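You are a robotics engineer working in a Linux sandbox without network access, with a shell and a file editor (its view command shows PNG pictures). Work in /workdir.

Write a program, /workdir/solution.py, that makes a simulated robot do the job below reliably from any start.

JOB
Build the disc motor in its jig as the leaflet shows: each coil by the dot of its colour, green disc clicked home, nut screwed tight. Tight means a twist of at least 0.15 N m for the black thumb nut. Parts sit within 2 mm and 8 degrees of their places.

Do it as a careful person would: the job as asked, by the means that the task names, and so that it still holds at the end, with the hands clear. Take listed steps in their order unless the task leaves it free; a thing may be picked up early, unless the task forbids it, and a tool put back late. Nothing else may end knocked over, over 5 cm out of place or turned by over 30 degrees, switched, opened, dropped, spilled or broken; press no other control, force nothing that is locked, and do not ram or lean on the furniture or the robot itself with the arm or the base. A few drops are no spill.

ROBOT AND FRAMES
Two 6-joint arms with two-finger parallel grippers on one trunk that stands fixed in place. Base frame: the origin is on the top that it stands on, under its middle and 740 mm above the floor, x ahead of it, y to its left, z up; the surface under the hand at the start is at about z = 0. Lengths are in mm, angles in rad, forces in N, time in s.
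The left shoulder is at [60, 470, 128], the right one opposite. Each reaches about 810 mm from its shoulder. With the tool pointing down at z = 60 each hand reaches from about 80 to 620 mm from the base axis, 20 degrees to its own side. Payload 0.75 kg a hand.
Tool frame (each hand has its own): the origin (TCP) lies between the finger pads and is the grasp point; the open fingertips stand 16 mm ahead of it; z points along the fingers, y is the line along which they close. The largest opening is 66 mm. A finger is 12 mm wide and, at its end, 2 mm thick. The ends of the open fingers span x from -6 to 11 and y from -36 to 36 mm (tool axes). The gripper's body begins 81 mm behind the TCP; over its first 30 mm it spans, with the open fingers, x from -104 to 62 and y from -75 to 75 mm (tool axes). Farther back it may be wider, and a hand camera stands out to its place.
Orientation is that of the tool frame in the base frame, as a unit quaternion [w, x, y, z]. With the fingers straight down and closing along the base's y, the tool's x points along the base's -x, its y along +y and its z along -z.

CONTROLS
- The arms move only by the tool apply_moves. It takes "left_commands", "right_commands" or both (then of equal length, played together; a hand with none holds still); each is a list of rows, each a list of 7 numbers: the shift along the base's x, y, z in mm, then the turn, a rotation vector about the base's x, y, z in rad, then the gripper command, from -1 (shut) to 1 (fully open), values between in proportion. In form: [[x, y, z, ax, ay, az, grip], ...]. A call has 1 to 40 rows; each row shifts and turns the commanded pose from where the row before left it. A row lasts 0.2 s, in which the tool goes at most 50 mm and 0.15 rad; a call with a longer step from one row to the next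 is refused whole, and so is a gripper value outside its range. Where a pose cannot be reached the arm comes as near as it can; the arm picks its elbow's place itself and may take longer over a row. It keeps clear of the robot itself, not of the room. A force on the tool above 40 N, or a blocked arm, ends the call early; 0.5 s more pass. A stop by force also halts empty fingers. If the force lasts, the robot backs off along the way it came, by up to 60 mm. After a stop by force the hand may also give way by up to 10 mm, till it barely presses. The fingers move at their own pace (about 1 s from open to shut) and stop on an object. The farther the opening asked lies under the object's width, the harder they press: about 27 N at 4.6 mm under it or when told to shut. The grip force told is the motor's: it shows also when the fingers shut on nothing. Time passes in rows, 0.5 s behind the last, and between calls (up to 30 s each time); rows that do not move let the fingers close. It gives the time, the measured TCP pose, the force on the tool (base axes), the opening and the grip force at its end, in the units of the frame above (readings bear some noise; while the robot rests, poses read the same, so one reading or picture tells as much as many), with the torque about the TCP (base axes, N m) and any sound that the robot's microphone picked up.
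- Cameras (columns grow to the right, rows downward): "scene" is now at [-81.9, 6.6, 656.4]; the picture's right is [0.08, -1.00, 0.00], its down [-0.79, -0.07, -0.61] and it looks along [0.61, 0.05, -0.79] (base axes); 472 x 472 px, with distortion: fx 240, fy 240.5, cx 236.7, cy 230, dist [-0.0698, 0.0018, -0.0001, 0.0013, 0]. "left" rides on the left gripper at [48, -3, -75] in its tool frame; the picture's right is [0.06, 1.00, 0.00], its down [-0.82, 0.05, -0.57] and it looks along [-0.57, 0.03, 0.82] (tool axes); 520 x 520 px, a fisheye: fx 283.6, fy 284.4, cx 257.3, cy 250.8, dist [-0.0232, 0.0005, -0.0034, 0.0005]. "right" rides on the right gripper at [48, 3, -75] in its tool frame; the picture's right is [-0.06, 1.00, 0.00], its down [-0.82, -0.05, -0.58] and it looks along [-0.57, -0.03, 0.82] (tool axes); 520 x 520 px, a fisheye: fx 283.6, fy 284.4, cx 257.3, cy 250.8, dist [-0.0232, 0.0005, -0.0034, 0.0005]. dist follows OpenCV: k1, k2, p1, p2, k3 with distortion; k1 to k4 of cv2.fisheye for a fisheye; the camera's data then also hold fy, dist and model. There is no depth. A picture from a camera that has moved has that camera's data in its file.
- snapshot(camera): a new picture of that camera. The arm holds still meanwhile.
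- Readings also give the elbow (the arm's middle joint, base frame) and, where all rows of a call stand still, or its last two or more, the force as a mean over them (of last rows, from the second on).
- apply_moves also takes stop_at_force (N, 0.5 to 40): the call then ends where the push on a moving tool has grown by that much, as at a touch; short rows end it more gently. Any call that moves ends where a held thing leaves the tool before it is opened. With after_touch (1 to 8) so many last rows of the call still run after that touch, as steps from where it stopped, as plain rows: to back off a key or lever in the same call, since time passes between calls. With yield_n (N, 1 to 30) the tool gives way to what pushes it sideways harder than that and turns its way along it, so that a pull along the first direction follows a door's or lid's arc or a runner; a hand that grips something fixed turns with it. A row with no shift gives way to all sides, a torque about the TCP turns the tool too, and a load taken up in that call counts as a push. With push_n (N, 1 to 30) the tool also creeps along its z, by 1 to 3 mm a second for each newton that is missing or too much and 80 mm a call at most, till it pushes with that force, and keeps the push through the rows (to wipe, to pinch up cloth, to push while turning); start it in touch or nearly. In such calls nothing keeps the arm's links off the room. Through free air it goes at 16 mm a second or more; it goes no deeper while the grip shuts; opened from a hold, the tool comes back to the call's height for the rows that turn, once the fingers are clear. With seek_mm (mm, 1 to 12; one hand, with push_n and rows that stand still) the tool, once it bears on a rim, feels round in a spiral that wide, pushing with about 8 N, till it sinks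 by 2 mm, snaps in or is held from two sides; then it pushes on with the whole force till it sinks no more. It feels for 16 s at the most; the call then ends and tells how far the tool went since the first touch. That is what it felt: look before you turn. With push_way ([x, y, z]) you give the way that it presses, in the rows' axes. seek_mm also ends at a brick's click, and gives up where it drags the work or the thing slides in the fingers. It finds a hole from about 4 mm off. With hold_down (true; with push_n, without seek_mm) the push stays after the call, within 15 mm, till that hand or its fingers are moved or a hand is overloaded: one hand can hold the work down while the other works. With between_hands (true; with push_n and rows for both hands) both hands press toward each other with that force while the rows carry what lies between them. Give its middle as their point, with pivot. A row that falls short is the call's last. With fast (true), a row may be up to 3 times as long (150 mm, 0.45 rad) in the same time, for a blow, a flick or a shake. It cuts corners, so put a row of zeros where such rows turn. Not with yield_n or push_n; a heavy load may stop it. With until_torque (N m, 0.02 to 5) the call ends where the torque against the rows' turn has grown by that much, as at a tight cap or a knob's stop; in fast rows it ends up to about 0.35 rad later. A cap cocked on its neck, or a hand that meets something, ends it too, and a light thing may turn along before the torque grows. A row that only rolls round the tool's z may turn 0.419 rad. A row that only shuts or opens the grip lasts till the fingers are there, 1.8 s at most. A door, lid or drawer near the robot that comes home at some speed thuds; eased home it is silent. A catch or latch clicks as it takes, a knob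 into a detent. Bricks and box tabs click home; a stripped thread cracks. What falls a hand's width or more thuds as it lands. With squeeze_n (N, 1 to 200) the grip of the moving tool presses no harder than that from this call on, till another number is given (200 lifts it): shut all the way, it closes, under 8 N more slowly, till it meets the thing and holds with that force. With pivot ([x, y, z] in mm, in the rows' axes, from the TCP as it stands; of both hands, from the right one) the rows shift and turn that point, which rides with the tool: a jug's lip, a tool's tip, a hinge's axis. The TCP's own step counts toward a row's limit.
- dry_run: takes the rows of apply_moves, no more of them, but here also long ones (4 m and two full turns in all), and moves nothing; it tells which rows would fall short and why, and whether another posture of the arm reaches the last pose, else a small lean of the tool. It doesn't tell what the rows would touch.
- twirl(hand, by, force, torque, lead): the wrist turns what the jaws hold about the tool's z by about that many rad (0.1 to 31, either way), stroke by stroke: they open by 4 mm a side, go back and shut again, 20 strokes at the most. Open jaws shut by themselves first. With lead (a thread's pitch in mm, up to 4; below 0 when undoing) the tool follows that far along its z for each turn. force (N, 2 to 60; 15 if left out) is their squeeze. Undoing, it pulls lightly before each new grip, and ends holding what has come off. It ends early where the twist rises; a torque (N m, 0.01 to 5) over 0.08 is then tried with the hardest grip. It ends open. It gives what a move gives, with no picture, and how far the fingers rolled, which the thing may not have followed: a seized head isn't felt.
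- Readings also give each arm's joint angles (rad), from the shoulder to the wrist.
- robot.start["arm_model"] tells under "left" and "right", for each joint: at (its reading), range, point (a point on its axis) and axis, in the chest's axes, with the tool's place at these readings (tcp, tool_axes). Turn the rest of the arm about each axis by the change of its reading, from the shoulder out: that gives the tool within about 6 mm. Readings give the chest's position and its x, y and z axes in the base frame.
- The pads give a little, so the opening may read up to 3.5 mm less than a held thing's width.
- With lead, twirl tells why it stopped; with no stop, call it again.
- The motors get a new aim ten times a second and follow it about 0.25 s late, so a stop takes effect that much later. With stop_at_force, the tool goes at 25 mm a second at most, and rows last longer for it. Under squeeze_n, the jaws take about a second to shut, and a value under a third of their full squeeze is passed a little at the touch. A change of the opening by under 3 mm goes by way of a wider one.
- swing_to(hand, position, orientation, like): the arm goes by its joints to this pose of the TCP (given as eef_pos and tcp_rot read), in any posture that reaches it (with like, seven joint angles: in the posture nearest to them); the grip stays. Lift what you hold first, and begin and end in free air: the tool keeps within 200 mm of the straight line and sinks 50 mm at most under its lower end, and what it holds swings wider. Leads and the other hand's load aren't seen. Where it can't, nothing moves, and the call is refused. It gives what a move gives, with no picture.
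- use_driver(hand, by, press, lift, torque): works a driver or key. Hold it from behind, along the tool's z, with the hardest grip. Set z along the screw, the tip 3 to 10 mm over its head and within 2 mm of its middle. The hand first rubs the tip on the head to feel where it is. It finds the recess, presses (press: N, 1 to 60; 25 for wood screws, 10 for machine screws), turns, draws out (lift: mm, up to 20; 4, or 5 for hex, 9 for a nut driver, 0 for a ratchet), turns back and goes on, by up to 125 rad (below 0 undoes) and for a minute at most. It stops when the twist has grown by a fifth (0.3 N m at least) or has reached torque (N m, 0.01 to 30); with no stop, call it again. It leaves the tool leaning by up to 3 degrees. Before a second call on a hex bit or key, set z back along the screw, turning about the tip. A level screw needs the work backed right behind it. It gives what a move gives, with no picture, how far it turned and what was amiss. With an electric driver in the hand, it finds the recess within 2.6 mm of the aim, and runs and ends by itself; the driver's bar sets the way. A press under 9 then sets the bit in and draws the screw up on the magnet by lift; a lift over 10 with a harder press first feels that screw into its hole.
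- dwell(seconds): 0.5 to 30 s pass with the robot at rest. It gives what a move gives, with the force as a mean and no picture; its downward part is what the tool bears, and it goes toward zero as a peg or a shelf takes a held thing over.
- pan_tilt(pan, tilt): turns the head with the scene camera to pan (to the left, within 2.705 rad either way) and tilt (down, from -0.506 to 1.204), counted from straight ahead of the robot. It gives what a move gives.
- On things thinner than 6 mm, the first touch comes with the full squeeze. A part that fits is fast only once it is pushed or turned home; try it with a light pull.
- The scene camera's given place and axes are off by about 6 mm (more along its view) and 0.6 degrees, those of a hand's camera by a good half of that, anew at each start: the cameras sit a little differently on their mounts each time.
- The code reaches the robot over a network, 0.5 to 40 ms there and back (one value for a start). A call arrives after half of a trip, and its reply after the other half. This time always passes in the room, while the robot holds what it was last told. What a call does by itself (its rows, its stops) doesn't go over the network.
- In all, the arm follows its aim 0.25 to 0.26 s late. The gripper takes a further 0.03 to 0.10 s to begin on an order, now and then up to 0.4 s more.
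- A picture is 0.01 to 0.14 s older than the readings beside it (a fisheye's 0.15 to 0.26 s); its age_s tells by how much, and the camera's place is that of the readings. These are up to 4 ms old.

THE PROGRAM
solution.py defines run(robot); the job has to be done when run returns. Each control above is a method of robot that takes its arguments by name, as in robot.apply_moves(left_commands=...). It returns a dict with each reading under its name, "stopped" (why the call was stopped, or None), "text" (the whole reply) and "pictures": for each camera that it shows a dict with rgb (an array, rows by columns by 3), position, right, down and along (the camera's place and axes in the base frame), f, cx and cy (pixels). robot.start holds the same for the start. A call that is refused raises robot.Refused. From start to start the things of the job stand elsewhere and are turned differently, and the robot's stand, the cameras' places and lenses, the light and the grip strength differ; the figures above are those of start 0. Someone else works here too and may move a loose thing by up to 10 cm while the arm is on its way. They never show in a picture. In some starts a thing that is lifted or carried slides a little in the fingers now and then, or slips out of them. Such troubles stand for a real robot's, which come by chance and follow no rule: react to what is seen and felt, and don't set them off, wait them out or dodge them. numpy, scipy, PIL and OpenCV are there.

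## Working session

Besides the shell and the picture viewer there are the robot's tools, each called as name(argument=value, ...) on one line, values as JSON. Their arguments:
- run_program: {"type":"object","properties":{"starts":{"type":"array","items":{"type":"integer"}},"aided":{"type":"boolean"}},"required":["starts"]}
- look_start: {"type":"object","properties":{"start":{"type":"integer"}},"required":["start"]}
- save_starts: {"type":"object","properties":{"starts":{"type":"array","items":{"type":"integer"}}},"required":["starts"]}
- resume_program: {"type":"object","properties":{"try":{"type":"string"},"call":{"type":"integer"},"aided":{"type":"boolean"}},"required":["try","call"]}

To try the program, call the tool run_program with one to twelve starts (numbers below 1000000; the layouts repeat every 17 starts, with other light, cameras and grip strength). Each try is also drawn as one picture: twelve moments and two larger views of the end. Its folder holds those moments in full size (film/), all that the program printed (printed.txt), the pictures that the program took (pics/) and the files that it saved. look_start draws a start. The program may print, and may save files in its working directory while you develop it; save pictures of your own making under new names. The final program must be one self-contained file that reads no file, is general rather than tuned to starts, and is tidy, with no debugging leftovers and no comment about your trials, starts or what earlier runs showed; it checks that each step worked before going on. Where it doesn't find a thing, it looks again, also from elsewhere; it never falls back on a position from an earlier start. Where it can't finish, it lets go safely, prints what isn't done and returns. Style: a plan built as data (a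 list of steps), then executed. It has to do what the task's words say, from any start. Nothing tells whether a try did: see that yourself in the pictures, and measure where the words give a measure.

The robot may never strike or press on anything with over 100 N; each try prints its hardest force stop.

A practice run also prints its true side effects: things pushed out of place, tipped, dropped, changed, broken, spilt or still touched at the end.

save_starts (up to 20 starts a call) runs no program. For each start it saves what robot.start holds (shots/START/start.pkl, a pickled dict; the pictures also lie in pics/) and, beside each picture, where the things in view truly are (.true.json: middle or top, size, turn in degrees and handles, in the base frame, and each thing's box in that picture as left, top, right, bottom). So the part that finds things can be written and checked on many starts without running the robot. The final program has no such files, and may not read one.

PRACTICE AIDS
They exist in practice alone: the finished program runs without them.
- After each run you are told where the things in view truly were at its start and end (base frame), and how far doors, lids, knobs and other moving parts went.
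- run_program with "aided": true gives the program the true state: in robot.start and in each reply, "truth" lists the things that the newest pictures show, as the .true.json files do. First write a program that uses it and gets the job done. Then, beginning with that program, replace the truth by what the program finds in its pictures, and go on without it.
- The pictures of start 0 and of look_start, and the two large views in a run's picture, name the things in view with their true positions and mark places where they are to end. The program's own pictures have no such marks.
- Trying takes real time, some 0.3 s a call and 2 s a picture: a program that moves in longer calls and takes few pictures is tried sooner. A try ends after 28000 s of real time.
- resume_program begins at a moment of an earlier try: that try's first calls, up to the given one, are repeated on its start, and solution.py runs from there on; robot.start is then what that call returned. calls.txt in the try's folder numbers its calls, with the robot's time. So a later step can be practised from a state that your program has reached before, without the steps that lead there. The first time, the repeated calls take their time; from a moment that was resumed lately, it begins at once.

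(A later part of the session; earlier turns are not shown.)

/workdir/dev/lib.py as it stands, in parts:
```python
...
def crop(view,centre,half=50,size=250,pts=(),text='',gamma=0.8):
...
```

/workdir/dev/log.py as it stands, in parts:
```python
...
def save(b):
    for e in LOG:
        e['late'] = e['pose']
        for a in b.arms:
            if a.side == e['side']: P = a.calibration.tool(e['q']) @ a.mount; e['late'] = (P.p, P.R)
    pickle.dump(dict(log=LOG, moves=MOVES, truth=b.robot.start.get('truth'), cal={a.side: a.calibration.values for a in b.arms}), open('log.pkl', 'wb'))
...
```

run_program(starts=[139,141,142,143,145,146,147,148,149,150,153,157])

```text
start 139: the program ran to its end; ended at 804 s after 475 calls; force stops 0; side effects: none; picture: runs/041_start139/film.png
truly, at the start (base frame, mm): red motor coil middle [423.0, -2.0, 25.0], turned -94.0 degrees; yellow motor coil middle [256.0, 116.0, 25.0], turned -70.0 degrees; blue motor coil middle [321.0, 32.0, 25.0], turned 96.0 degrees; red motor coil middle [312.0, 82.0, 25.0], turned 136.0 degrees; yellow motor coil middle [177.0, 46.0, 25.0], turned 142.0 degrees; blue motor coil middle [357.0, 137.0, 25.0], turned 31.0 degrees; steel thrust bearing middle [171.0, 114.0, 20.0], turned 27.0 degrees; motor rotor middle [378.0, -306.0, 32.0], turned -138.0 degrees; brass collar middle [215.0, -1.0, 20.0], turned -35.0 degrees; green contact disc middle [179.0, -284.0, 22.0], turned 101.0 degrees; black thumb nut middle [427.0, 172.0, 22.0], turned -147.0 degrees; motor stator middle [309.0, -75.0, 58.0], turned -90.0 degrees; motor board middle [309.0, -75.0, 12.0], turned -90.0 degrees; blue work shirt middle [276.0, 387.0, 44.0], its own corners (two of the hem, then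 the upper outer ends) [[183.0, 380.0, 3.0], [286.0, 405.0, 2.0], [195.0, 264.0, 12.0], [208.0, 447.0, 1.0]], the middle of its top edge [384.0, 356.0, 5.0], 12% lying open; motor leaflet middle [579.0, -51.0, 133.0], turned -92.0 degrees
truly, at the end (base frame, mm): red motor coil middle [309.0, -114.0, 35.0], turned -91.0 degrees; yellow motor coil middle [274.0, -54.0, 35.0], turned -31.0 degrees; yellow motor coil middle [343.0, -94.0, 35.0], turned 150.0 degrees; blue motor coil middle [274.0, -94.0, 35.0], turned 30.0 degrees; motor rotor middle [309.0, -75.0, 65.0], turned -106.0 degrees; brass collar middle [309.0, -75.0, 87.0], turned 12.0 degrees; green contact disc middle [309.0, -74.0, 51.0], turned 26.0 degrees; black thumb nut middle [309.0, -74.0, 99.0], turned -160.0 degrees; blue work shirt middle [276.0, 387.0, 44.0], its own corners (two of the hem, then the upper outer ends) [[183.0, 380.0, 3.0], [286.0, 405.0, 2.0], [195.0, 264.0, 12.0], [208.0, 447.0, 1.0]], the middle of its top edge [384.0, 356.0, 5.0], 12% lying open; grey work shirt middle [288.0, -521.0, 46.0], its own corners (two of the hem, then the upper outer ends) [[383.0, -563.0, 2.0], [354.0, -545.0, 2.0], [385.0, -482.0, 31.0], [383.0, -494.0, 4.0]], the middle of its top edge [230.0, -499.0, 80.0], 12% lying open; motor stator middle [309.0, -74.0, 58.0], turned -90.0 degrees; motor board middle [309.0, -75.0, 12.0], turned -90.0 degrees
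The motor is built and its nut is tight.

start 141: the program ran to its end; ended at 756 s after 434 calls; force stops 0; side effects: none; picture: runs/041_start141/film.png
truly, at the start (base frame, mm): red motor coil middle [454.0, 8.0, 25.0], turned -164.0 degrees; yellow motor coil middle [228.0, 140.0, 25.0], turned -174.0 degrees; blue motor coil middle [379.0, 36.0, 25.0], turned 17.0 degrees; red motor coil middle [332.0, 97.0, 25.0], turned 162.0 degrees; yellow motor coil middle [289.0, 45.0, 25.0], turned -90.0 degrees; blue motor coil middle [404.0, 81.0, 25.0], turned -109.0 degrees; steel thrust bearing middle [475.0, 161.0, 20.0], turned 3.0 degrees; motor rotor middle [353.0, -268.0, 32.0], turned 81.0 degrees; brass collar middle [198.0, 187.0, 5.0], turned -141.0 degrees; green contact disc middle [202.0, -235.0, 18.0], turned -89.0 degrees; black thumb nut middle [472.0, 246.0, 7.0], turned -71.0 degrees; motor stator middle [359.0, -75.0, 58.0], turned -90.0 degrees; motor board middle [359.0, -75.0, 12.0], turned -90.0 degrees; motor leaflet middle [622.0, -79.0, 133.0], turned -87.0 degrees; blue work shirt middle [326.0, 388.0, 44.0], its own corners (two of the hem, then the upper outer ends) [[233.0, 380.0, 3.0], [336.0, 405.0, 2.0], [245.0, 264.0, 12.0], [258.0, 447.0, 1.0]], the middle of its top edge [434.0, 356.0, 5.0], 12% lying open
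truly, at the end (base frame, mm): red motor coil middle [359.0, -115.0, 35.0], turned -90.0 degrees; yellow motor coil middle [393.0, -95.0, 35.0], turned -30.0 degrees; blue motor coil middle [324.0, -95.0, 35.0], turned -149.0 degrees; motor rotor middle [359.0, -75.0, 65.0], turned 121.0 degrees; brass collar middle [359.0, -76.0, 87.0], turned 131.0 degrees; green contact disc middle [359.0, -75.0, 51.0], turned 1.0 degrees; black thumb nut middle [359.0, -75.0, 99.0], turned -111.0 degrees; blue work shirt middle [326.0, 388.0, 44.0], its own corners (two of the hem, then the upper outer ends) [[233.0, 380.0, 3.0], [336.0, 405.0, 2.0], [245.0, 264.0, 12.0], [258.0, 447.0, 1.0]], the middle of its top edge [434.0, 356.0, 5.0], 12% lying open; grey work shirt middle [338.0, -521.0, 46.0], its own corners (two of the hem, then the upper outer ends) [[433.0, -563.0, 2.0], [404.0, -545.0, 2.0], [435.0, -482.0, 31.0], [433.0, -494.0, 4.0]], the middle of its top edge [280.0, -499.0, 80.0], 12% lying open; motor stator middle [359.0, -75.0, 58.0], turned -90.0 degrees; motor board middle [359.0, -75.0, 12.0], turned -90.0 degrees
The motor is built and its nut is tight.

start 142: the program ran to its end; ended at 774 s after 457 calls; force stops 0; side effects: none; picture: runs/041_start142/film.png
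truly, at the start (base frame, mm): red motor coil middle [429.0, 45.0, 25.0], turned -90.0 degrees; yellow motor coil middle [322.0, 92.0, 25.0], turned -58.0 degrees; blue motor coil middle [359.0, 45.0, 25.0], turned -90.0 degrees; red motor coil middle [382.0, 125.0, 25.0], turned -14.0 degrees; yellow motor coil middle [235.0, 60.0, 25.0], turned 4.0 degrees; blue motor coil middle [472.0, 84.0, 25.0], turned -170.0 degrees; steel thrust bearing middle [233.0, 193.0, 20.0], turned 71.0 degrees; motor rotor middle [195.0, -34.0, 27.0], turned 78.0 degrees; brass collar middle [518.0, 204.0, 5.0], turned 122.0 degrees; green contact disc middle [337.0, -269.0, 22.0], turned -147.0 degrees; black thumb nut middle [461.0, 153.0, 22.0], turned -173.0 degrees; motor stator middle [359.0, -75.0, 58.0], turned -90.0 degrees; blue work shirt middle [326.0, 388.0, 44.0], its own corners (two of the hem, then the upper outer ends) [[233.0, 380.0, 3.0], [336.0, 405.0, 2.0], [245.0, 264.0, 12.0], [258.0, 447.0, 1.0]], the middle of its top edge [434.0, 356.0, 5.0], 12% lying open; motor board middle [359.0, -75.0, 12.0], turned -90.0 degrees; motor leaflet middle [615.0, -104.0, 133.0], turned -91.0 degrees
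truly, at the end (base frame, mm): red motor coil middle [358.0, -115.0, 35.0], turned -89.0 degrees; yellow motor coil middle [393.0, -95.0, 35.0], turned 150.0 degrees; blue motor coil middle [324.0, -95.0, 35.0], turned -150.0 degrees; motor rotor middle [358.0, -75.0, 65.0], turned 30.0 degrees; brass collar middle [359.0, -75.0, 87.0], turned 62.0 degrees; green contact disc middle [359.0, -75.0, 51.0], turned -131.0 degrees; black thumb nut middle [359.0, -75.0, 99.0], turned 126.0 degrees; blue work shirt middle [326.0, 388.0, 44.0], its own corners (two of the hem, then the upper outer ends) [[233.0, 380.0, 3.0], [336.0, 405.0, 2.0], [245.0, 264.0, 12.0], [258.0, 447.0, 1.0]], the middle of its top edge [434.0, 356.0, 5.0], 12% lying open; grey work shirt middle [338.0, -521.0, 46.0], its own corners (two of the hem, then the upper outer ends) [[433.0, -563.0, 2.0], [404.0, -545.0, 2.0], [435.0, -482.0, 31.0], [433.0, -494.0, 4.0]], the middle of its top edge [280.0, -499.0, 80.0], 12% lying open; motor stator middle [359.0, -75.0, 58.0], turned -90.0 degrees; motor board middle [359.0, -75.0, 12.0], turned -90.0 degrees
The motor is built and its nut is tight.

start 143: the program ran to its end; ended at 716 s after 446 calls; force stops 0; side effects: none; picture: runs/041_start143/film.png
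truly, at the start (base frame, mm): red motor coil middle [409.0, 14.0, 25.0], turned 50.0 degrees; yellow motor coil middle [204.0, 129.0, 25.0], turned 90.0 degrees; blue motor coil middle [355.0, 45.0, 25.0], turned -173.0 degrees; red motor coil middle [286.0, 102.0, 25.0], turned 57.0 degrees; yellow motor coil middle [211.0, -3.0, 25.0], turned 77.0 degrees; blue motor coil middle [428.0, 122.0, 25.0], turned 155.0 degrees; steel thrust bearing middle [187.0, -45.0, 20.0], turned 89.0 degrees; motor rotor middle [381.0, -240.0, 32.0], turned -90.0 degrees; brass collar middle [225.0, 177.0, 20.0], turned -15.0 degrees; green contact disc middle [173.0, -242.0, 22.0], turned -108.0 degrees; black thumb nut middle [382.0, 194.0, 22.0], turned 47.0 degrees; motor stator middle [309.0, -75.0, 58.0], turned -90.0 degrees; motor board middle [309.0, -75.0, 12.0], turned -90.0 degrees; blue work shirt middle [276.0, 388.0, 44.0], its own corners (two of the hem, then the upper outer ends) [[183.0, 380.0, 3.0], [286.0, 406.0, 2.0], [195.0, 264.0, 12.0], [208.0, 447.0, 1.0]], the middle of its top edge [384.0, 356.0, 5.0], 12% lying open; motor leaflet middle [569.0, -73.0, 133.0], turned -88.0 degrees
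truly, at the end (base frame, mm): red motor coil middle [309.0, -115.0, 35.0], turned 90.0 degrees; yellow motor coil middle [343.0, -95.0, 35.0], turned 150.0 degrees; blue motor coil middle [274.0, -95.0, 35.0], turned 30.0 degrees; motor rotor middle [308.0, -76.0, 65.0], turned -60.0 degrees; brass collar middle [308.0, -76.0, 87.0], turned -80.0 degrees; green contact disc middle [308.0, -75.0, 51.0], turned -47.0 degrees; black thumb nut middle [308.0, -75.0, 99.0], turned 12.0 degrees; blue work shirt middle [276.0, 388.0, 44.0], its own corners (two of the hem, then the upper outer ends) [[183.0, 380.0, 3.0], [286.0, 406.0, 2.0], [195.0, 264.0, 12.0], [208.0, 447.0, 1.0]], the middle of its top edge [384.0, 356.0, 5.0], 12% lying open; grey work shirt middle [288.0, -521.0, 46.0], its own corners (two of the hem, then the upper outer ends) [[383.0, -563.0, 2.0], [354.0, -545.0, 2.0], [385.0, -481.0, 31.0], [383.0, -494.0, 4.0]], the middle of its top edge [230.0, -499.0, 80.0], 12% lying open; motor stator middle [308.0, -75.0, 58.0], turned -90.0 degrees; motor board middle [309.0, -75.0, 12.0], turned -90.0 degrees
The motor is built and its nut is tight.

start 145: the program ran to its end; ended at 796 s after 489 calls; force stops 0; side effects: none; picture: runs/041_start145/film.png
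truly, at the start (base frame, mm): red motor coil middle [453.0, 16.0, 25.0], turned 88.0 degrees; yellow motor coil middle [258.0, 103.0, 25.0], turned 88.0 degrees; blue motor coil middle [340.0, 79.0, 25.0], turned 123.0 degrees; red motor coil middle [305.0, 149.0, 25.0], turned -33.0 degrees; yellow motor coil middle [244.0, -19.0, 25.0], turned 122.0 degrees; blue motor coil middle [454.0, 128.0, 25.0], turned -73.0 degrees; steel thrust bearing middle [456.0, 65.0, 20.0], turned -2.0 degrees; motor rotor middle [431.0, -240.0, 32.0], turned -90.0 degrees; brass collar middle [208.0, 103.0, 5.0], turned 165.0 degrees; green contact disc middle [245.0, -289.0, 22.0], turned 176.0 degrees; black thumb nut middle [394.0, 168.0, 22.0], turned 162.0 degrees; motor stator middle [359.0, -75.0, 58.0], turned -90.0 degrees; motor board middle [359.0, -75.0, 12.0], turned -90.0 degrees; blue work shirt middle [326.0, 388.0, 44.0], its own corners (two of the hem, then the upper outer ends) [[233.0, 380.0, 3.0], [336.0, 405.0, 2.0], [245.0, 264.0, 12.0], [258.0, 447.0, 1.0]], the middle of its top edge [434.0, 356.0, 5.0], 12% lying open; motor leaflet middle [627.0, -53.0, 133.0], turned -87.0 degrees
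truly, at the end (base frame, mm): red motor coil middle [359.0, -115.0, 35.0], turned 89.0 degrees; yellow motor coil middle [324.0, -55.0, 35.0], turned -30.0 degrees; yellow motor coil middle [393.0, -95.0, 35.0], turned -30.0 degrees; blue motor coil middle [324.0, -94.0, 35.0], turned -150.0 degrees; motor rotor middle [359.0, -75.0, 65.0], turned -90.0 degrees; brass collar middle [359.0, -75.0, 87.0], turned 103.0 degrees; green contact disc middle [359.0, -75.0, 51.0], turned 86.0 degrees; black thumb nut middle [359.0, -75.0, 99.0], turned 149.0 degrees; blue work shirt middle [326.0, 388.0, 44.0], its own corners (two of the hem, then the upper outer ends) [[233.0, 380.0, 3.0], [336.0, 405.0, 2.0], [245.0, 264.0, 12.0], [258.0, 447.0, 1.0]], the middle of its top edge [434.0, 356.0, 5.0], 12% lying open; grey work shirt middle [338.0, -521.0, 46.0], its own corners (two of the hem, then the upper outer ends) [[433.0, -563.0, 2.0], [404.0, -545.0, 2.0], [435.0, -482.0, 31.0], [433.0, -494.0, 4.0]], the middle of its top edge [280.0, -499.0, 80.0], 12% lying open; motor stator middle [359.0, -75.0, 58.0], turned -90.0 degrees; motor board middle [359.0, -75.0, 12.0], turned -90.0 degrees
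The motor is built and its nut is tight.

start 146: the program ran to its end; ended at 813 s after 481 calls; force stops 0; side effects: none; picture: runs/041_start146/film.png
truly, at the start (base frame, mm): red motor coil middle [371.0, 63.0, 25.0], turned 85.0 degrees; yellow motor coil middle [228.0, 90.0, 25.0], turned -105.0 degrees; blue motor coil middle [313.0, 69.0, 25.0], turned -54.0 degrees; red motor coil middle [314.0, 138.0, 25.0], turned 82.0 degrees; yellow motor coil middle [193.0, -5.0, 10.0], turned 116.0 degrees; blue motor coil middle [424.0, 135.0, 25.0], turned -150.0 degrees; steel thrust bearing middle [254.0, 179.0, 20.0], turned -11.0 degrees; motor rotor middle [434.0, -313.0, 32.0], turned -87.0 degrees; brass collar middle [471.0, -57.0, 20.0], turned 151.0 degrees; green contact disc middle [202.0, -208.0, 18.0], turned -46.0 degrees; black thumb nut middle [401.0, 197.0, 22.0], turned 87.0 degrees; blue work shirt middle [326.0, 388.0, 44.0], its own corners (two of the hem, then the upper outer ends) [[233.0, 380.0, 3.0], [336.0, 405.0, 2.0], [245.0, 264.0, 12.0], [258.0, 447.0, 1.0]], the middle of its top edge [434.0, 356.0, 5.0], 12% lying open; motor stator middle [359.0, -75.0, 58.0], turned -90.0 degrees; motor board middle [359.0, -75.0, 12.0], turned -90.0 degrees; motor leaflet middle [631.0, -91.0, 133.0], turned -88.0 degrees
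truly, at the end (base frame, mm): red motor coil middle [359.0, -115.0, 35.0], turned 90.0 degrees; yellow motor coil middle [393.0, -96.0, 35.0], turned -30.0 degrees; blue motor coil middle [324.0, -96.0, 35.0], turned -152.0 degrees; motor rotor middle [358.0, -76.0, 65.0], turned 2.0 degrees; brass collar middle [358.0, -76.0, 87.0], turned 150.0 degrees; green contact disc middle [358.0, -76.0, 51.0], turned -74.0 degrees; black thumb nut middle [358.0, -76.0, 99.0], turned 32.0 degrees; blue work shirt middle [326.0, 388.0, 44.0], its own corners (two of the hem, then the upper outer ends) [[233.0, 380.0, 3.0], [336.0, 405.0, 2.0], [245.0, 264.0, 12.0], [258.0, 447.0, 1.0]], the middle of its top edge [434.0, 356.0, 5.0], 12% lying open; grey work shirt middle [338.0, -521.0, 46.0], its own corners (two of the hem, then the upper outer ends) [[433.0, -563.0, 2.0], [404.0, -545.0, 2.0], [435.0, -482.0, 31.0], [433.0, -494.0, 4.0]], the middle of its top edge [280.0, -499.0, 80.0], 12% lying open; motor stator middle [358.0, -76.0, 58.0], turned -90.0 degrees; motor board middle [359.0, -75.0, 12.0], turned -90.0 degrees
The motor is built and its nut is tight.

start 147: the program ran to its end; ended at 885 s after 488 calls; force stops 0; side effects: none; picture: runs/041_start147/film.png
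truly, at the start (base frame, mm): red motor coil middle [462.0, -41.0, 25.0], turned 4.0 degrees; yellow motor coil middle [289.0, 105.0, 25.0], turned -90.0 degrees; blue motor coil middle [359.0, 45.0, 25.0], turned -90.0 degrees; red motor coil middle [359.0, 105.0, 25.0], turned -90.0 degrees; yellow motor coil middle [197.0, -1.0, 13.0], turned -83.0 degrees; blue motor coil middle [451.0, 60.0, 25.0], turned 51.0 degrees; steel thrust bearing middle [191.0, 60.0, 5.0], turned 56.0 degrees; motor rotor middle [434.0, -254.0, 34.0], turned 11.0 degrees; brass collar middle [333.0, 147.0, 20.0], turned -2.0 degrees; green contact disc middle [250.0, -299.0, 22.0], turned -172.0 degrees; black thumb nut middle [459.0, 169.0, 22.0], turned -5.0 degrees; motor stator middle [359.0, -75.0, 58.0], turned -90.0 degrees; blue work shirt middle [325.0, 388.0, 44.0], its own corners (two of the hem, then the upper outer ends) [[233.0, 380.0, 3.0], [336.0, 406.0, 2.0], [245.0, 264.0, 12.0], [258.0, 447.0, 1.0]], the middle of its top edge [434.0, 356.0, 5.0], 12% lying open; motor board middle [359.0, -75.0, 12.0], turned -90.0 degrees; motor leaflet middle [619.0, -78.0, 133.0], turned -90.0 degrees
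truly, at the end (base frame, mm): red motor coil middle [359.0, -115.0, 35.0], turned 90.0 degrees; yellow motor coil middle [393.0, -96.0, 35.0], turned -30.0 degrees; yellow motor coil middle [324.0, -56.0, 35.0], turned -30.0 degrees; blue motor coil middle [324.0, -96.0, 35.0], turned 30.0 degrees; motor rotor middle [359.0, -75.0, 65.0], turned 60.0 degrees; brass collar middle [359.0, -75.0, 87.0], turned 0.0 degrees; green contact disc middle [359.0, -76.0, 51.0], turned -65.0 degrees; black thumb nut middle [359.0, -76.0, 99.0], turned -127.0 degrees; blue work shirt middle [325.0, 388.0, 44.0], its own corners (two of the hem, then the upper outer ends) [[233.0, 380.0, 3.0], [336.0, 406.0, 2.0], [245.0, 264.0, 12.0], [258.0, 447.0, 1.0]], the middle of its top edge [434.0, 356.0, 5.0], 12% lying open; grey work shirt middle [338.0, -521.0, 46.0], its own corners (two of the hem, then the upper outer ends) [[433.0, -563.0, 2.0], [404.0, -545.0, 2.0], [435.0, -481.0, 31.0], [433.0, -494.0, 4.0]], the middle of its top edge [280.0, -499.0, 80.0], 12% lying open; motor stator middle [359.0, -76.0, 58.0], turned -90.0 degrees; motor board middle [359.0, -75.0, 12.0], turned -90.0 degrees
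The motor is built and its nut is tight.

start 148: the program ran to its end; ended at 810 s after 439 calls; force stops 0; side effects: none; picture: runs/041_start148/film.png
truly, at the start (base frame, mm): red motor coil middle [460.0, 83.0, 25.0], turned -177.0 degrees; yellow motor coil middle [277.0, 139.0, 25.0], turned -163.0 degrees; blue motor coil middle [359.0, 95.0, 25.0], turned -90.0 degrees; red motor coil middle [371.0, 168.0, 25.0], turned 34.0 degrees; yellow motor coil middle [255.0, 75.0, 25.0], turned -169.0 degrees; blue motor coil middle [429.0, 155.0, 25.0], turned -90.0 degrees; steel thrust bearing middle [483.0, 304.0, 5.0], turned 16.0 degrees; motor rotor middle [444.0, -184.0, 34.0], turned 156.0 degrees; brass collar middle [229.0, 136.0, 20.0], turned -23.0 degrees; green contact disc middle [232.0, -246.0, 22.0], turned 27.0 degrees; black thumb nut middle [462.0, 204.0, 22.0], turned -157.0 degrees; motor stator middle [359.0, -25.0, 58.0], turned -90.0 degrees; motor board middle [359.0, -25.0, 12.0], turned -90.0 degrees; blue work shirt middle [325.0, 438.0, 44.0], its own corners (two of the hem, then the upper outer ends) [[233.0, 430.0, 3.0], [336.0, 456.0, 2.0], [245.0, 314.0, 12.0], [258.0, 497.0, 1.0]], the middle of its top edge [434.0, 406.0, 5.0], 12% lying open; motor leaflet middle [629.0, -25.0, 133.0], turned -90.0 degrees
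truly, at the end (base frame, mm): red motor coil middle [359.0, -65.0, 35.0], turned 90.0 degrees; blue motor coil middle [324.0, -45.0, 35.0], turned -150.0 degrees; red motor coil middle [359.0, 15.0, 35.0], turned -90.0 degrees; yellow motor coil middle [393.0, -45.0, 35.0], turned -30.0 degrees; motor rotor middle [358.0, -25.0, 65.0], turned -174.0 degrees; brass collar middle [359.0, -25.0, 87.0], turned 20.0 degrees; green contact disc middle [359.0, -25.0, 51.0], turned 166.0 degrees; black thumb nut middle [359.0, -25.0, 99.0], turned -134.0 degrees; blue work shirt middle [325.0, 438.0, 44.0], its own corners (two of the hem, then the upper outer ends) [[233.0, 430.0, 3.0], [336.0, 456.0, 2.0], [245.0, 314.0, 12.0], [258.0, 497.0, 1.0]], the middle of its top edge [434.0, 406.0, 5.0], 12% lying open; grey work shirt middle [338.0, -471.0, 46.0], its own corners (two of the hem, then the upper outer ends) [[433.0, -513.0, 2.0], [404.0, -495.0, 2.0], [435.0, -431.0, 31.0], [433.0, -444.0, 4.0]], the middle of its top edge [280.0, -449.0, 80.0], 12% lying open
The motor is built and its nut is tight.

start 149: the program ran to its end; ended at 766 s after 447 calls; force stops 0; side effects: none; picture: runs/041_start149/film.png
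truly, at the start (base frame, mm): red motor coil middle [458.0, 31.0, 25.0], turned 50.0 degrees; yellow motor coil middle [268.0, 88.0, 25.0], turned -123.0 degrees; blue motor coil middle [359.0, 45.0, 25.0], turned -90.0 degrees; red motor coil middle [342.0, 133.0, 25.0], turned 4.0 degrees; yellow motor coil middle [232.0, -42.0, 25.0], turned 180.0 degrees; blue motor coil middle [464.0, 84.0, 25.0], turned 14.0 degrees; steel thrust bearing middle [462.0, 153.0, 20.0], turned -16.0 degrees; motor rotor middle [362.0, -231.0, 32.0], turned -16.0 degrees; brass collar middle [191.0, 107.0, 5.0], turned 78.0 degrees; green contact disc middle [203.0, -258.0, 18.0], turned 38.0 degrees; black thumb nut middle [403.0, 196.0, 22.0], turned -137.0 degrees; motor stator middle [359.0, -75.0, 58.0], turned -90.0 degrees; motor board middle [359.0, -75.0, 12.0], turned -90.0 degrees; motor leaflet middle [623.0, -87.0, 133.0], turned -91.0 degrees; blue work shirt middle [325.0, 388.0, 44.0], its own corners (two of the hem, then the upper outer ends) [[233.0, 380.0, 3.0], [336.0, 406.0, 2.0], [245.0, 264.0, 12.0], [258.0, 447.0, 1.0]], the middle of its top edge [434.0, 356.0, 5.0], 12% lying open
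truly, at the end (base frame, mm): red motor coil middle [359.0, -115.0, 35.0], turned 91.0 degrees; yellow motor coil middle [393.0, -95.0, 35.0], turned -30.0 degrees; blue motor coil middle [324.0, -95.0, 35.0], turned 30.0 degrees; motor rotor middle [359.0, -76.0, 65.0], turned -17.0 degrees; brass collar middle [358.0, -76.0, 87.0], turned 75.0 degrees; green contact disc middle [358.0, -75.0, 51.0], turned 127.0 degrees; black thumb nut middle [358.0, -75.0, 99.0], turned 173.0 degrees; blue work shirt middle [325.0, 388.0, 44.0], its own corners (two of the hem, then the upper outer ends) [[233.0, 380.0, 3.0], [336.0, 406.0, 2.0], [245.0, 264.0, 12.0], [258.0, 447.0, 1.0]], the middle of its top edge [434.0, 356.0, 5.0], 12% lying open; grey work shirt middle [338.0, -521.0, 46.0], its own corners (two of the hem, then the upper outer ends) [[433.0, -563.0, 2.0], [404.0, -545.0, 2.0], [435.0, -481.0, 31.0], [433.0, -494.0, 4.0]], the middle of its top edge [280.0, -499.0, 80.0], 12% lying open; motor stator middle [358.0, -75.0, 58.0], turned -90.0 degrees; motor board middle [359.0, -75.0, 12.0], turned -90.0 degrees
The motor is built and its nut is tight.

start 150: the program ran to its end; ended at 857 s after 501 calls; force stops 0; side effects: none; picture: runs/041_start150/film.png
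truly, at the start (base frame, mm): red motor coil middle [445.0, 32.0, 25.0], turned 116.0 degrees; yellow motor coil middle [249.0, 96.0, 25.0], turned 46.0 degrees; blue motor coil middle [359.0, 45.0, 25.0], turned -90.0 degrees; red motor coil middle [374.0, 87.0, 25.0], turned 165.0 degrees; yellow motor coil middle [241.0, -19.0, 25.0], turned -111.0 degrees; blue motor coil middle [480.0, 107.0, 25.0], turned 67.0 degrees; steel thrust bearing middle [414.0, 220.0, 5.0], turned -79.0 degrees; motor rotor middle [374.0, -308.0, 32.0], turned 169.0 degrees; brass collar middle [200.0, 118.0, 5.0], turned -4.0 degrees; green contact disc middle [209.0, -227.0, 19.0], turned 117.0 degrees; black thumb nut middle [457.0, 173.0, 22.0], turned -26.0 degrees; motor stator middle [359.0, -75.0, 58.0], turned -90.0 degrees; motor board middle [359.0, -75.0, 12.0], turned -90.0 degrees; blue work shirt middle [325.0, 388.0, 44.0], its own corners (two of the hem, then the upper outer ends) [[233.0, 380.0, 3.0], [336.0, 406.0, 2.0], [245.0, 264.0, 12.0], [258.0, 447.0, 1.0]], the middle of its top edge [434.0, 356.0, 5.0], 12% lying open; motor leaflet middle [617.0, -35.0, 133.0], turned -91.0 degrees
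truly, at the end (base frame, mm): red motor coil middle [359.0, -116.0, 35.0], turned -90.0 degrees; yellow motor coil middle [393.0, -96.0, 35.0], turned -30.0 degrees; blue motor coil middle [324.0, -95.0, 35.0], turned 30.0 degrees; motor rotor middle [359.0, -76.0, 65.0], turned -179.0 degrees; brass collar middle [359.0, -76.0, 87.0], turned 6.0 degrees; green contact disc middle [358.0, -76.0, 51.0], turned -152.0 degrees; black thumb nut middle [358.0, -76.0, 99.0], turned -40.0 degrees; blue work shirt middle [325.0, 388.0, 44.0], its own corners (two of the hem, then the upper outer ends) [[233.0, 380.0, 3.0], [336.0, 406.0, 2.0], [245.0, 264.0, 12.0], [258.0, 447.0, 1.0]], the middle of its top edge [434.0, 356.0, 5.0], 12% lying open; grey work shirt middle [338.0, -521.0, 46.0], its own corners (two of the hem, then the upper outer ends) [[433.0, -563.0, 2.0], [404.0, -545.0, 2.0], [435.0, -481.0, 31.0], [433.0, -494.0, 4.0]], the middle of its top edge [280.0, -499.0, 80.0], 12% lying open; motor stator middle [358.0, -76.0, 58.0], turned -90.0 degrees; motor board middle [359.0, -75.0, 12.0], turned -90.0 degrees
The motor is built and its nut is tight.

start 153: the program ran to its end; ended at 757 s after 446 calls; force stops 0; side effects: none; picture: runs/041_start153/film.png
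truly, at the start (base frame, mm): red motor coil middle [470.0, 120.0, 25.0], turned 106.0 degrees; yellow motor coil middle [316.0, 190.0, 25.0], turned -45.0 degrees; blue motor coil middle [359.0, 145.0, 25.0], turned -90.0 degrees; red motor coil middle [359.0, 205.0, 25.0], turned -90.0 degrees; yellow motor coil middle [261.0, 52.0, 25.0], turned -68.0 degrees; blue motor coil middle [403.0, 206.0, 25.0], turned -55.0 degrees; steel thrust bearing middle [248.0, 160.0, 20.0], turned -72.0 degrees; motor rotor middle [452.0, -203.0, 32.0], turned -172.0 degrees; green contact disc middle [251.0, -198.0, 22.0], turned -104.0 degrees; black thumb nut middle [452.0, 278.0, 22.0], turned -37.0 degrees; motor stator middle [359.0, 25.0, 58.0], turned -90.0 degrees; motor board middle [359.0, 25.0, 12.0], turned -90.0 degrees; blue work shirt middle [325.0, 488.0, 44.0], its own corners (two of the hem, then the upper outer ends) [[233.0, 480.0, 3.0], [336.0, 506.0, 2.0], [245.0, 364.0, 12.0], [258.0, 547.0, 1.0]], the middle of its top edge [434.0, 456.0, 5.0], 12% lying open; motor leaflet middle [629.0, 25.0, 133.0], turned -90.0 degrees; grey work shirt middle [338.0, -421.0, 46.0], its own corners (two of the hem, then the upper outer ends) [[433.0, -463.0, 2.0], [404.0, -445.0, 2.0], [435.0, -381.0, 31.0], [433.0, -394.0, 4.0]], the middle of its top edge [280.0, -399.0, 80.0], 12% lying open
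truly, at the end (base frame, mm): red motor coil middle [359.0, -14.0, 35.0], turned 91.0 degrees; yellow motor coil middle [394.0, 6.0, 35.0], turned -30.0 degrees; blue motor coil middle [324.0, 6.0, 35.0], turned -150.0 degrees; motor rotor middle [359.0, 26.0, 65.0], turned -159.0 degrees; brass collar middle [359.0, 26.0, 87.0], turned 140.0 degrees; green contact disc middle [359.0, 26.0, 51.0], turned 177.0 degrees; black thumb nut middle [359.0, 26.0, 99.0], turned -63.0 degrees; grey work shirt middle [338.0, -421.0, 46.0], its own corners (two of the hem, then the upper outer ends) [[433.0, -463.0, 2.0], [404.0, -445.0, 2.0], [435.0, -381.0, 31.0], [433.0, -394.0, 4.0]], the middle of its top edge [280.0, -399.0, 80.0], 12% lying open; blue work shirt middle [325.0, 488.0, 44.0], its own corners (two of the hem, then the upper outer ends) [[233.0, 480.0, 3.0], [336.0, 506.0, 2.0], [245.0, 364.0, 12.0], [258.0, 547.0, 1.0]], the middle of its top edge [434.0, 456.0, 5.0], 12% lying open
The motor is built and its nut is tight.

start 157: the program ran to its end; ended at 848 s after 496 calls; force stops 0; side effects: none; picture: runs/041_start157/film.png
truly, at the start (base frame, mm): red motor coil middle [393.0, 59.0, 25.0], turned 73.0 degrees; yellow motor coil middle [199.0, 126.0, 25.0], turned -18.0 degrees; blue motor coil middle [309.0, 45.0, 25.0], turned -90.0 degrees; red motor coil middle [268.0, 179.0, 25.0], turned 159.0 degrees; yellow motor coil middle [154.0, 41.0, 16.0], turned -179.0 degrees; blue motor coil middle [398.0, 108.0, 25.0], turned -18.0 degrees; steel thrust bearing middle [140.0, -140.0, 5.0], turned -13.0 degrees; motor rotor middle [375.0, -303.0, 33.0], turned -164.0 degrees; brass collar middle [249.0,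 95.0, 20.0], turned -6.0 degrees; green contact disc middle [192.0, -285.0, 22.0], turned -69.0 degrees; black thumb nut middle [352.0, 237.0, 7.0], turned 15.0 degrees; motor stator middle [309.0, -75.0, 58.0], turned -90.0 degrees; motor board middle [309.0, -75.0, 12.0], turned -90.0 degrees; motor leaflet middle [575.0, -86.0, 133.0], turned -92.0 degrees; blue work shirt middle [276.0, 388.0, 44.0], its own corners (two of the hem, then the upper outer ends) [[183.0, 380.0, 3.0], [286.0, 406.0, 2.0], [195.0, 264.0, 12.0], [208.0, 447.0, 1.0]], the middle of its top edge [384.0, 356.0, 5.0], 12% lying open
truly, at the end (base frame, mm): red motor coil middle [308.0, -115.0, 35.0], turned 90.0 degrees; yellow motor coil middle [343.0, -96.0, 35.0], turned -29.0 degrees; yellow motor coil middle [274.0, -55.0, 35.0], turned -30.0 degrees; blue motor coil middle [274.0, -96.0, 35.0], turned -150.0 degrees; motor rotor middle [308.0, -76.0, 65.0], turned -135.0 degrees; brass collar middle [308.0, -76.0, 87.0], turned -15.0 degrees; green contact disc middle [308.0, -75.0, 51.0], turned -8.0 degrees; black thumb nut middle [308.0, -75.0, 99.0], turned -79.0 degrees; blue work shirt middle [276.0, 388.0, 44.0], its own corners (two of the hem, then the upper outer ends) [[183.0, 380.0, 3.0], [286.0, 406.0, 2.0], [195.0, 264.0, 12.0], [208.0, 447.0, 1.0]], the middle of its top edge [384.0, 356.0, 5.0], 12% lying open; grey work shirt middle [288.0, -521.0, 46.0], its own corners (two of the hem, then the upper outer ends) [[383.0, -563.0, 2.0], [354.0, -545.0, 2.0], [385.0, -481.0, 31.0], [383.0, -494.0, 4.0]], the middle of its top edge [230.0, -499.0, 80.0], 12% lying open; motor stator middle [308.0, -75.0, 58.0], turned -90.0 degrees; motor board middle [309.0,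 -75.0, 12.0], turned -90.0 degrees
The motor is built and its nut is tight.
```

```bash
cd /workdir && cmp solution.py runs/041_start139/solution.py && echo same && ls runs | tail -20 && ls runs/041_start139 runs/041_start139/film && for d in runs/041_start*; do echo "== $d"; cat $d/printed.txt 2>/dev/null | tail -5; wc -l $d/calls.txt; done
```

```text
same
040_start132
040_start133
040_start134
040_start135
040_start136
040_start137
040_start138
040_start140
041_start139
041_start141
041_start142
041_start143
041_start145
041_start146
041_start147
041_start148
041_start149
041_start150
041_start153
041_start157
runs/041_start139:
calls.txt
film
film.png
pics
printed.txt
solution.py

runs/041_start139/film:
00_0s.png
01_27s.png
02_64s.png
03_113s.png
04_153s.png
05_200s.png
06_265s.png
07_332s.png
08_412s.png
09_517s.png
10_674s.png
11_804s.png
== runs/041_start139
The motor is built and its nut is tight.
475 runs/041_start139/calls.txt
== runs/041_start141
The motor is built and its nut is tight.
434 runs/041_start141/calls.txt
== runs/041_start142
The motor is built and its nut is tight.
457 runs/041_start142/calls.txt
== runs/041_start143
The motor is built and its nut is tight.
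446 runs/041_start143/calls.txt
== runs/041_start145
The motor is built and its nut is tight.
489 runs/041_start145/calls.txt
== runs/041_start146
The motor is built and its nut is tight.
481 runs/041_start146/calls.txt
== runs/041_start147
The motor is built and its nut is tight.
488 runs/041_start147/calls.txt
== runs/041_start148
The motor is built and its nut is tight.
439 runs/041_start148/calls.txt
== runs/041_start149
The motor is built and its nut is tight.
447 runs/041_start149/calls.txt
== runs/041_start150
The motor is built and its nut is tight.
501 runs/041_start150/calls.txt
== runs/041_start153
The motor is built and its nut is tight.
446 runs/041_start153/calls.txt
== runs/041_start157
The motor is built and its nut is tight.
496 runs/041_start157/calls.txt
```

```bash
cd /workdir && head -20 runs/041_start150/calls.txt | cut -c1-220; echo ...; for d in runs/041_start*; do echo "$d $(tail -1 $d/calls.txt | cut -c1-100) | $(grep -ciE 'left the|slip|thud|stopp' $d/calls.txt)"; done; python -c "
from PIL import Image
import glob
fs=sorted(glob.glob('runs/041_start*/film.png'))
print([Image.open(f).size for f in fs])
"
```

```text
1 0.1 s snapshot
2 1.7 s apply_moves
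3 1.7 s snapshot
4 3.3 s apply_moves
5 3.4 s snapshot
6 4.9 s apply_moves
7 5.0 s snapshot
8 6.5 s apply_moves
9 10.0 s apply_moves
10 13.3 s apply_moves
11 13.4 s snapshot
12 13.8 s snapshot
13 16.4 s apply_moves
14 16.4 s snapshot
15 19.8 s apply_moves
16 19.8 s snapshot
17 25.5 s apply_moves
18 29.1 s apply_moves
19 29.1 s snapshot
20 29.6 s snapshot
...
runs/041_start139 475 803.6 s apply_moves | 0
runs/041_start141 434 756.4 s apply_moves | 0
runs/041_start142 457 774.4 s apply_moves | 0
runs/041_start143 446 715.9 s apply_moves | 0
runs/041_start145 489 795.7 s apply_moves | 0
runs/041_start146 481 813.4 s apply_moves | 0
runs/041_start147 488 884.7 s apply_moves | 0
runs/041_start148 439 809.8 s apply_moves | 0
runs/041_start149 447 765.8 s apply_moves | 0
runs/041_start150 501 857.4 s apply_moves | 0
runs/041_start153 446 756.9 s apply_moves | 0
runs/041_start157 496 847.9 s apply_moves | 0
[(1280, 1000), (1280, 1000), (1280, 1000), (1280, 1000), (1280, 1000), (1280, 1000), (1280, 1000), (1280, 1000), (1280, 1000), (1280, 1000), (1280, 1000), (1280, 1000)]
```

View /workdir/runs/041_start150/film.png

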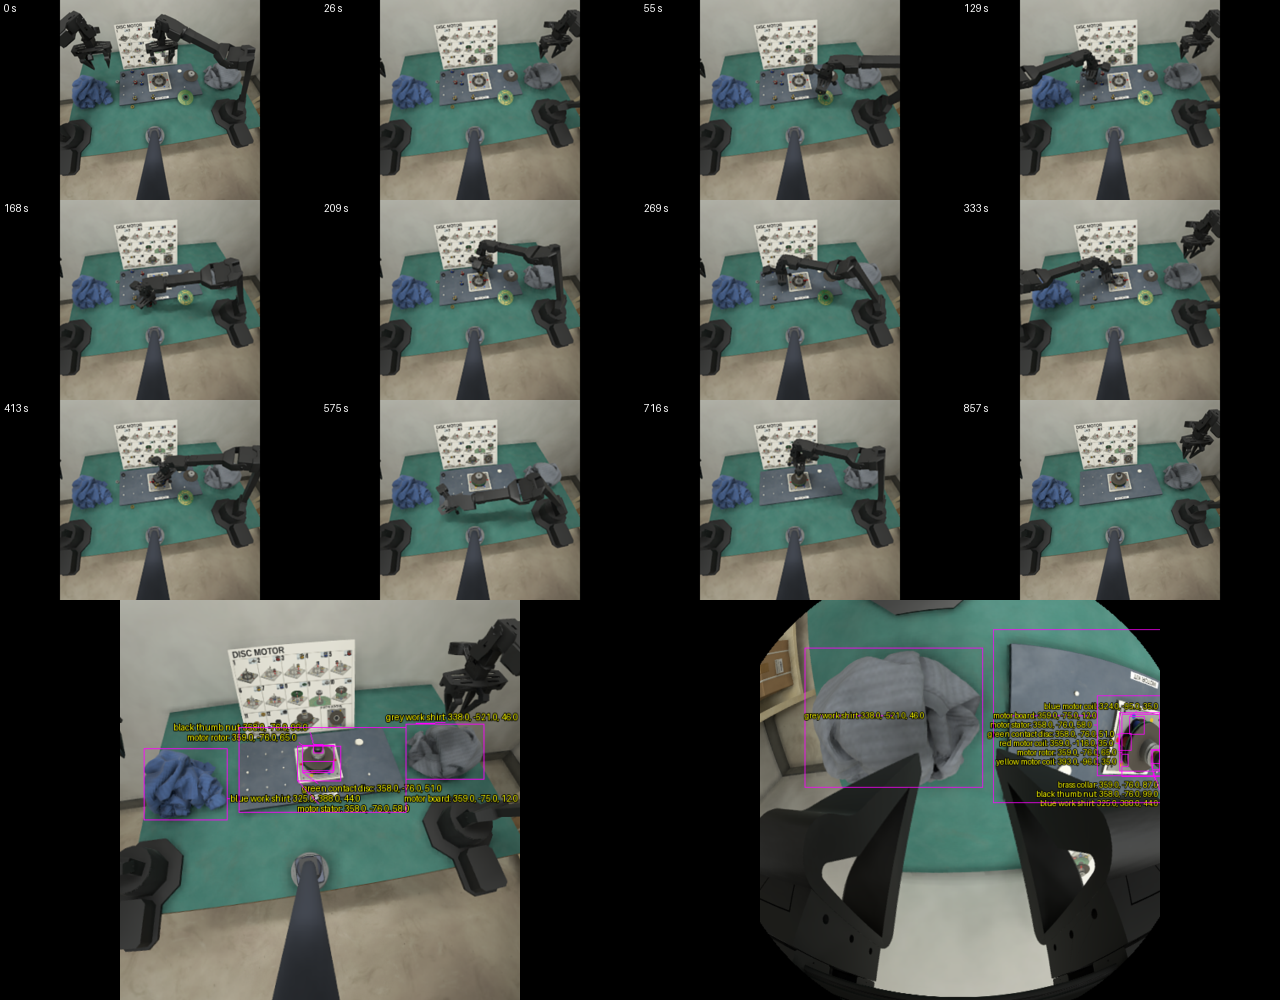

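```bash
cd /workdir && python -c "
from PIL import Image, ImageDraw
import glob
fs=sorted(glob.glob('runs/041_start*/film.png'))
M=Image.new('RGB',(1600,1200))
for i,f in enumerate(fs):
    im=Image.open(f).convert('RGB').crop((120,600,520,1000))
    ImageDraw.Draw(im).text((5,385),f.split('/')[1],fill=(255,0,0))
    M.paste(im,(400*(i%4),400*(i//4)))
M.save('/tmp/ends_041.png')
"; python -m py_compile solution.py && echo ok; grep -nE 'open\(|truth|pickle' solution.py | head
```

```text
ok
1466:    def into_the_open(self, pose):
1485:        return best if best.arm or held else self.into_the_open(pose)
```

View /tmp/ends_041.png

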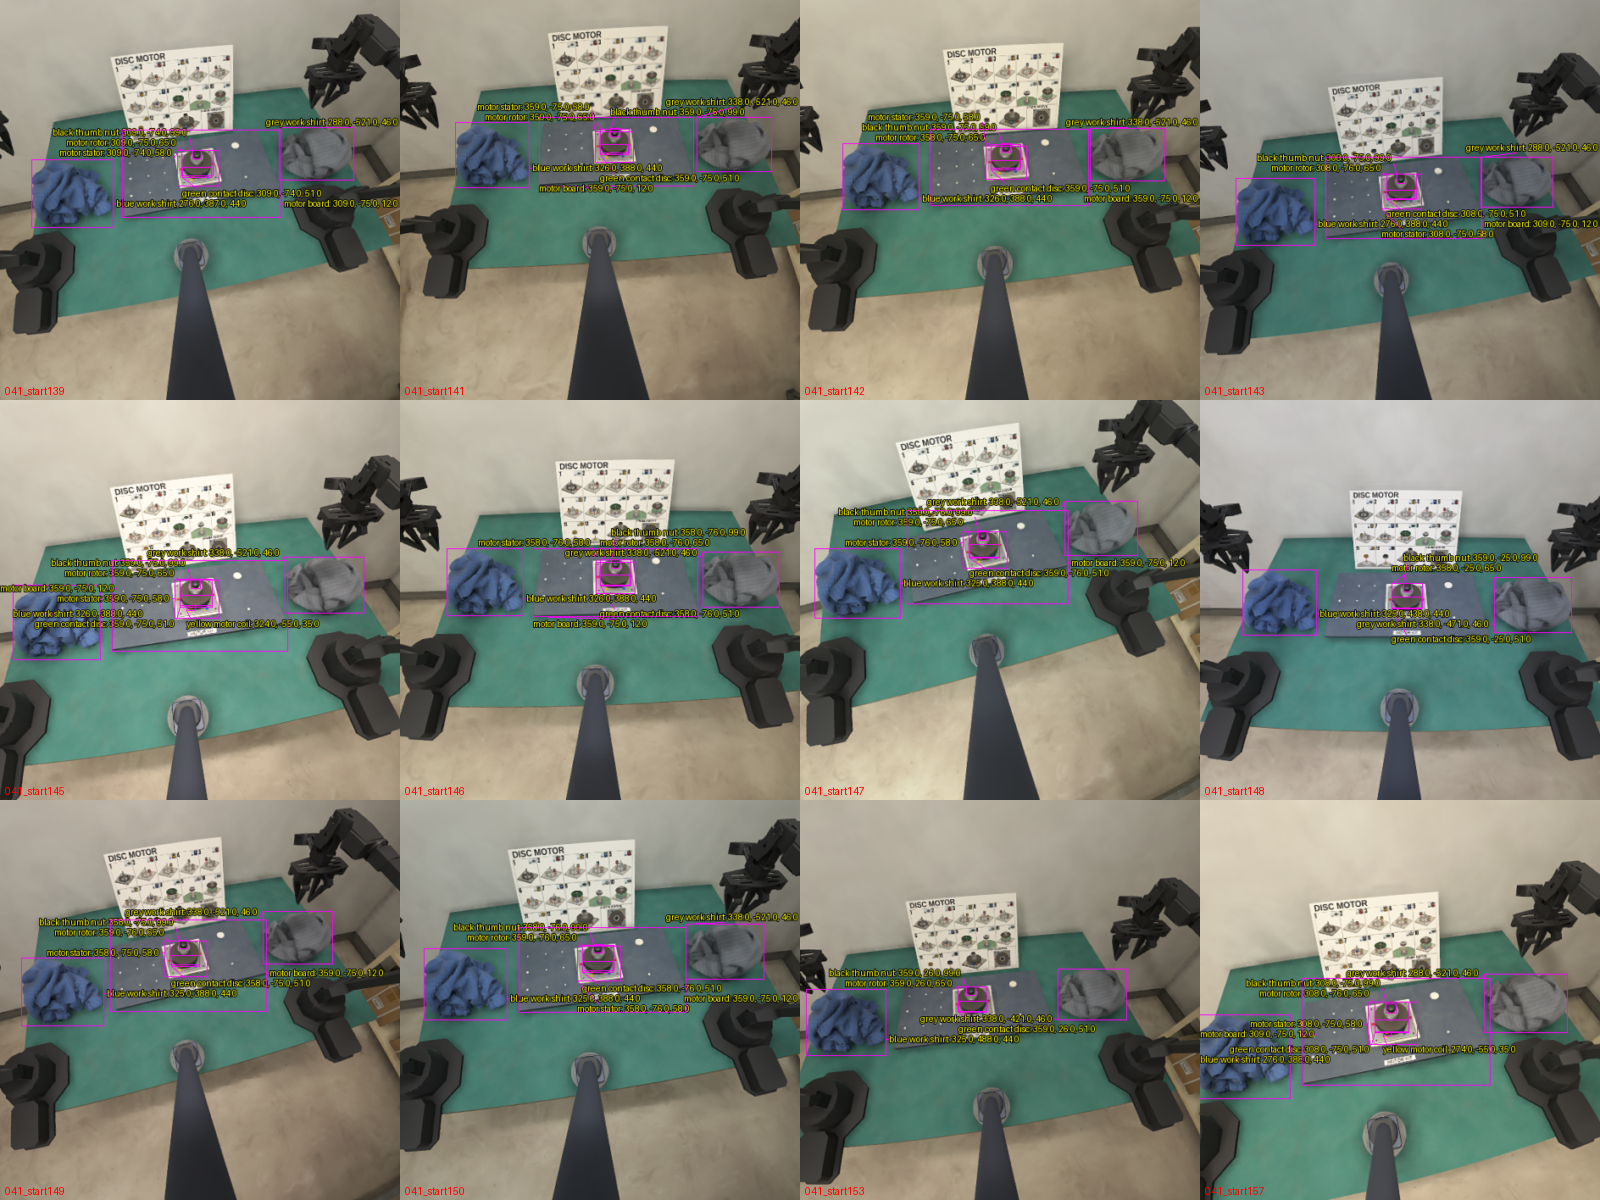

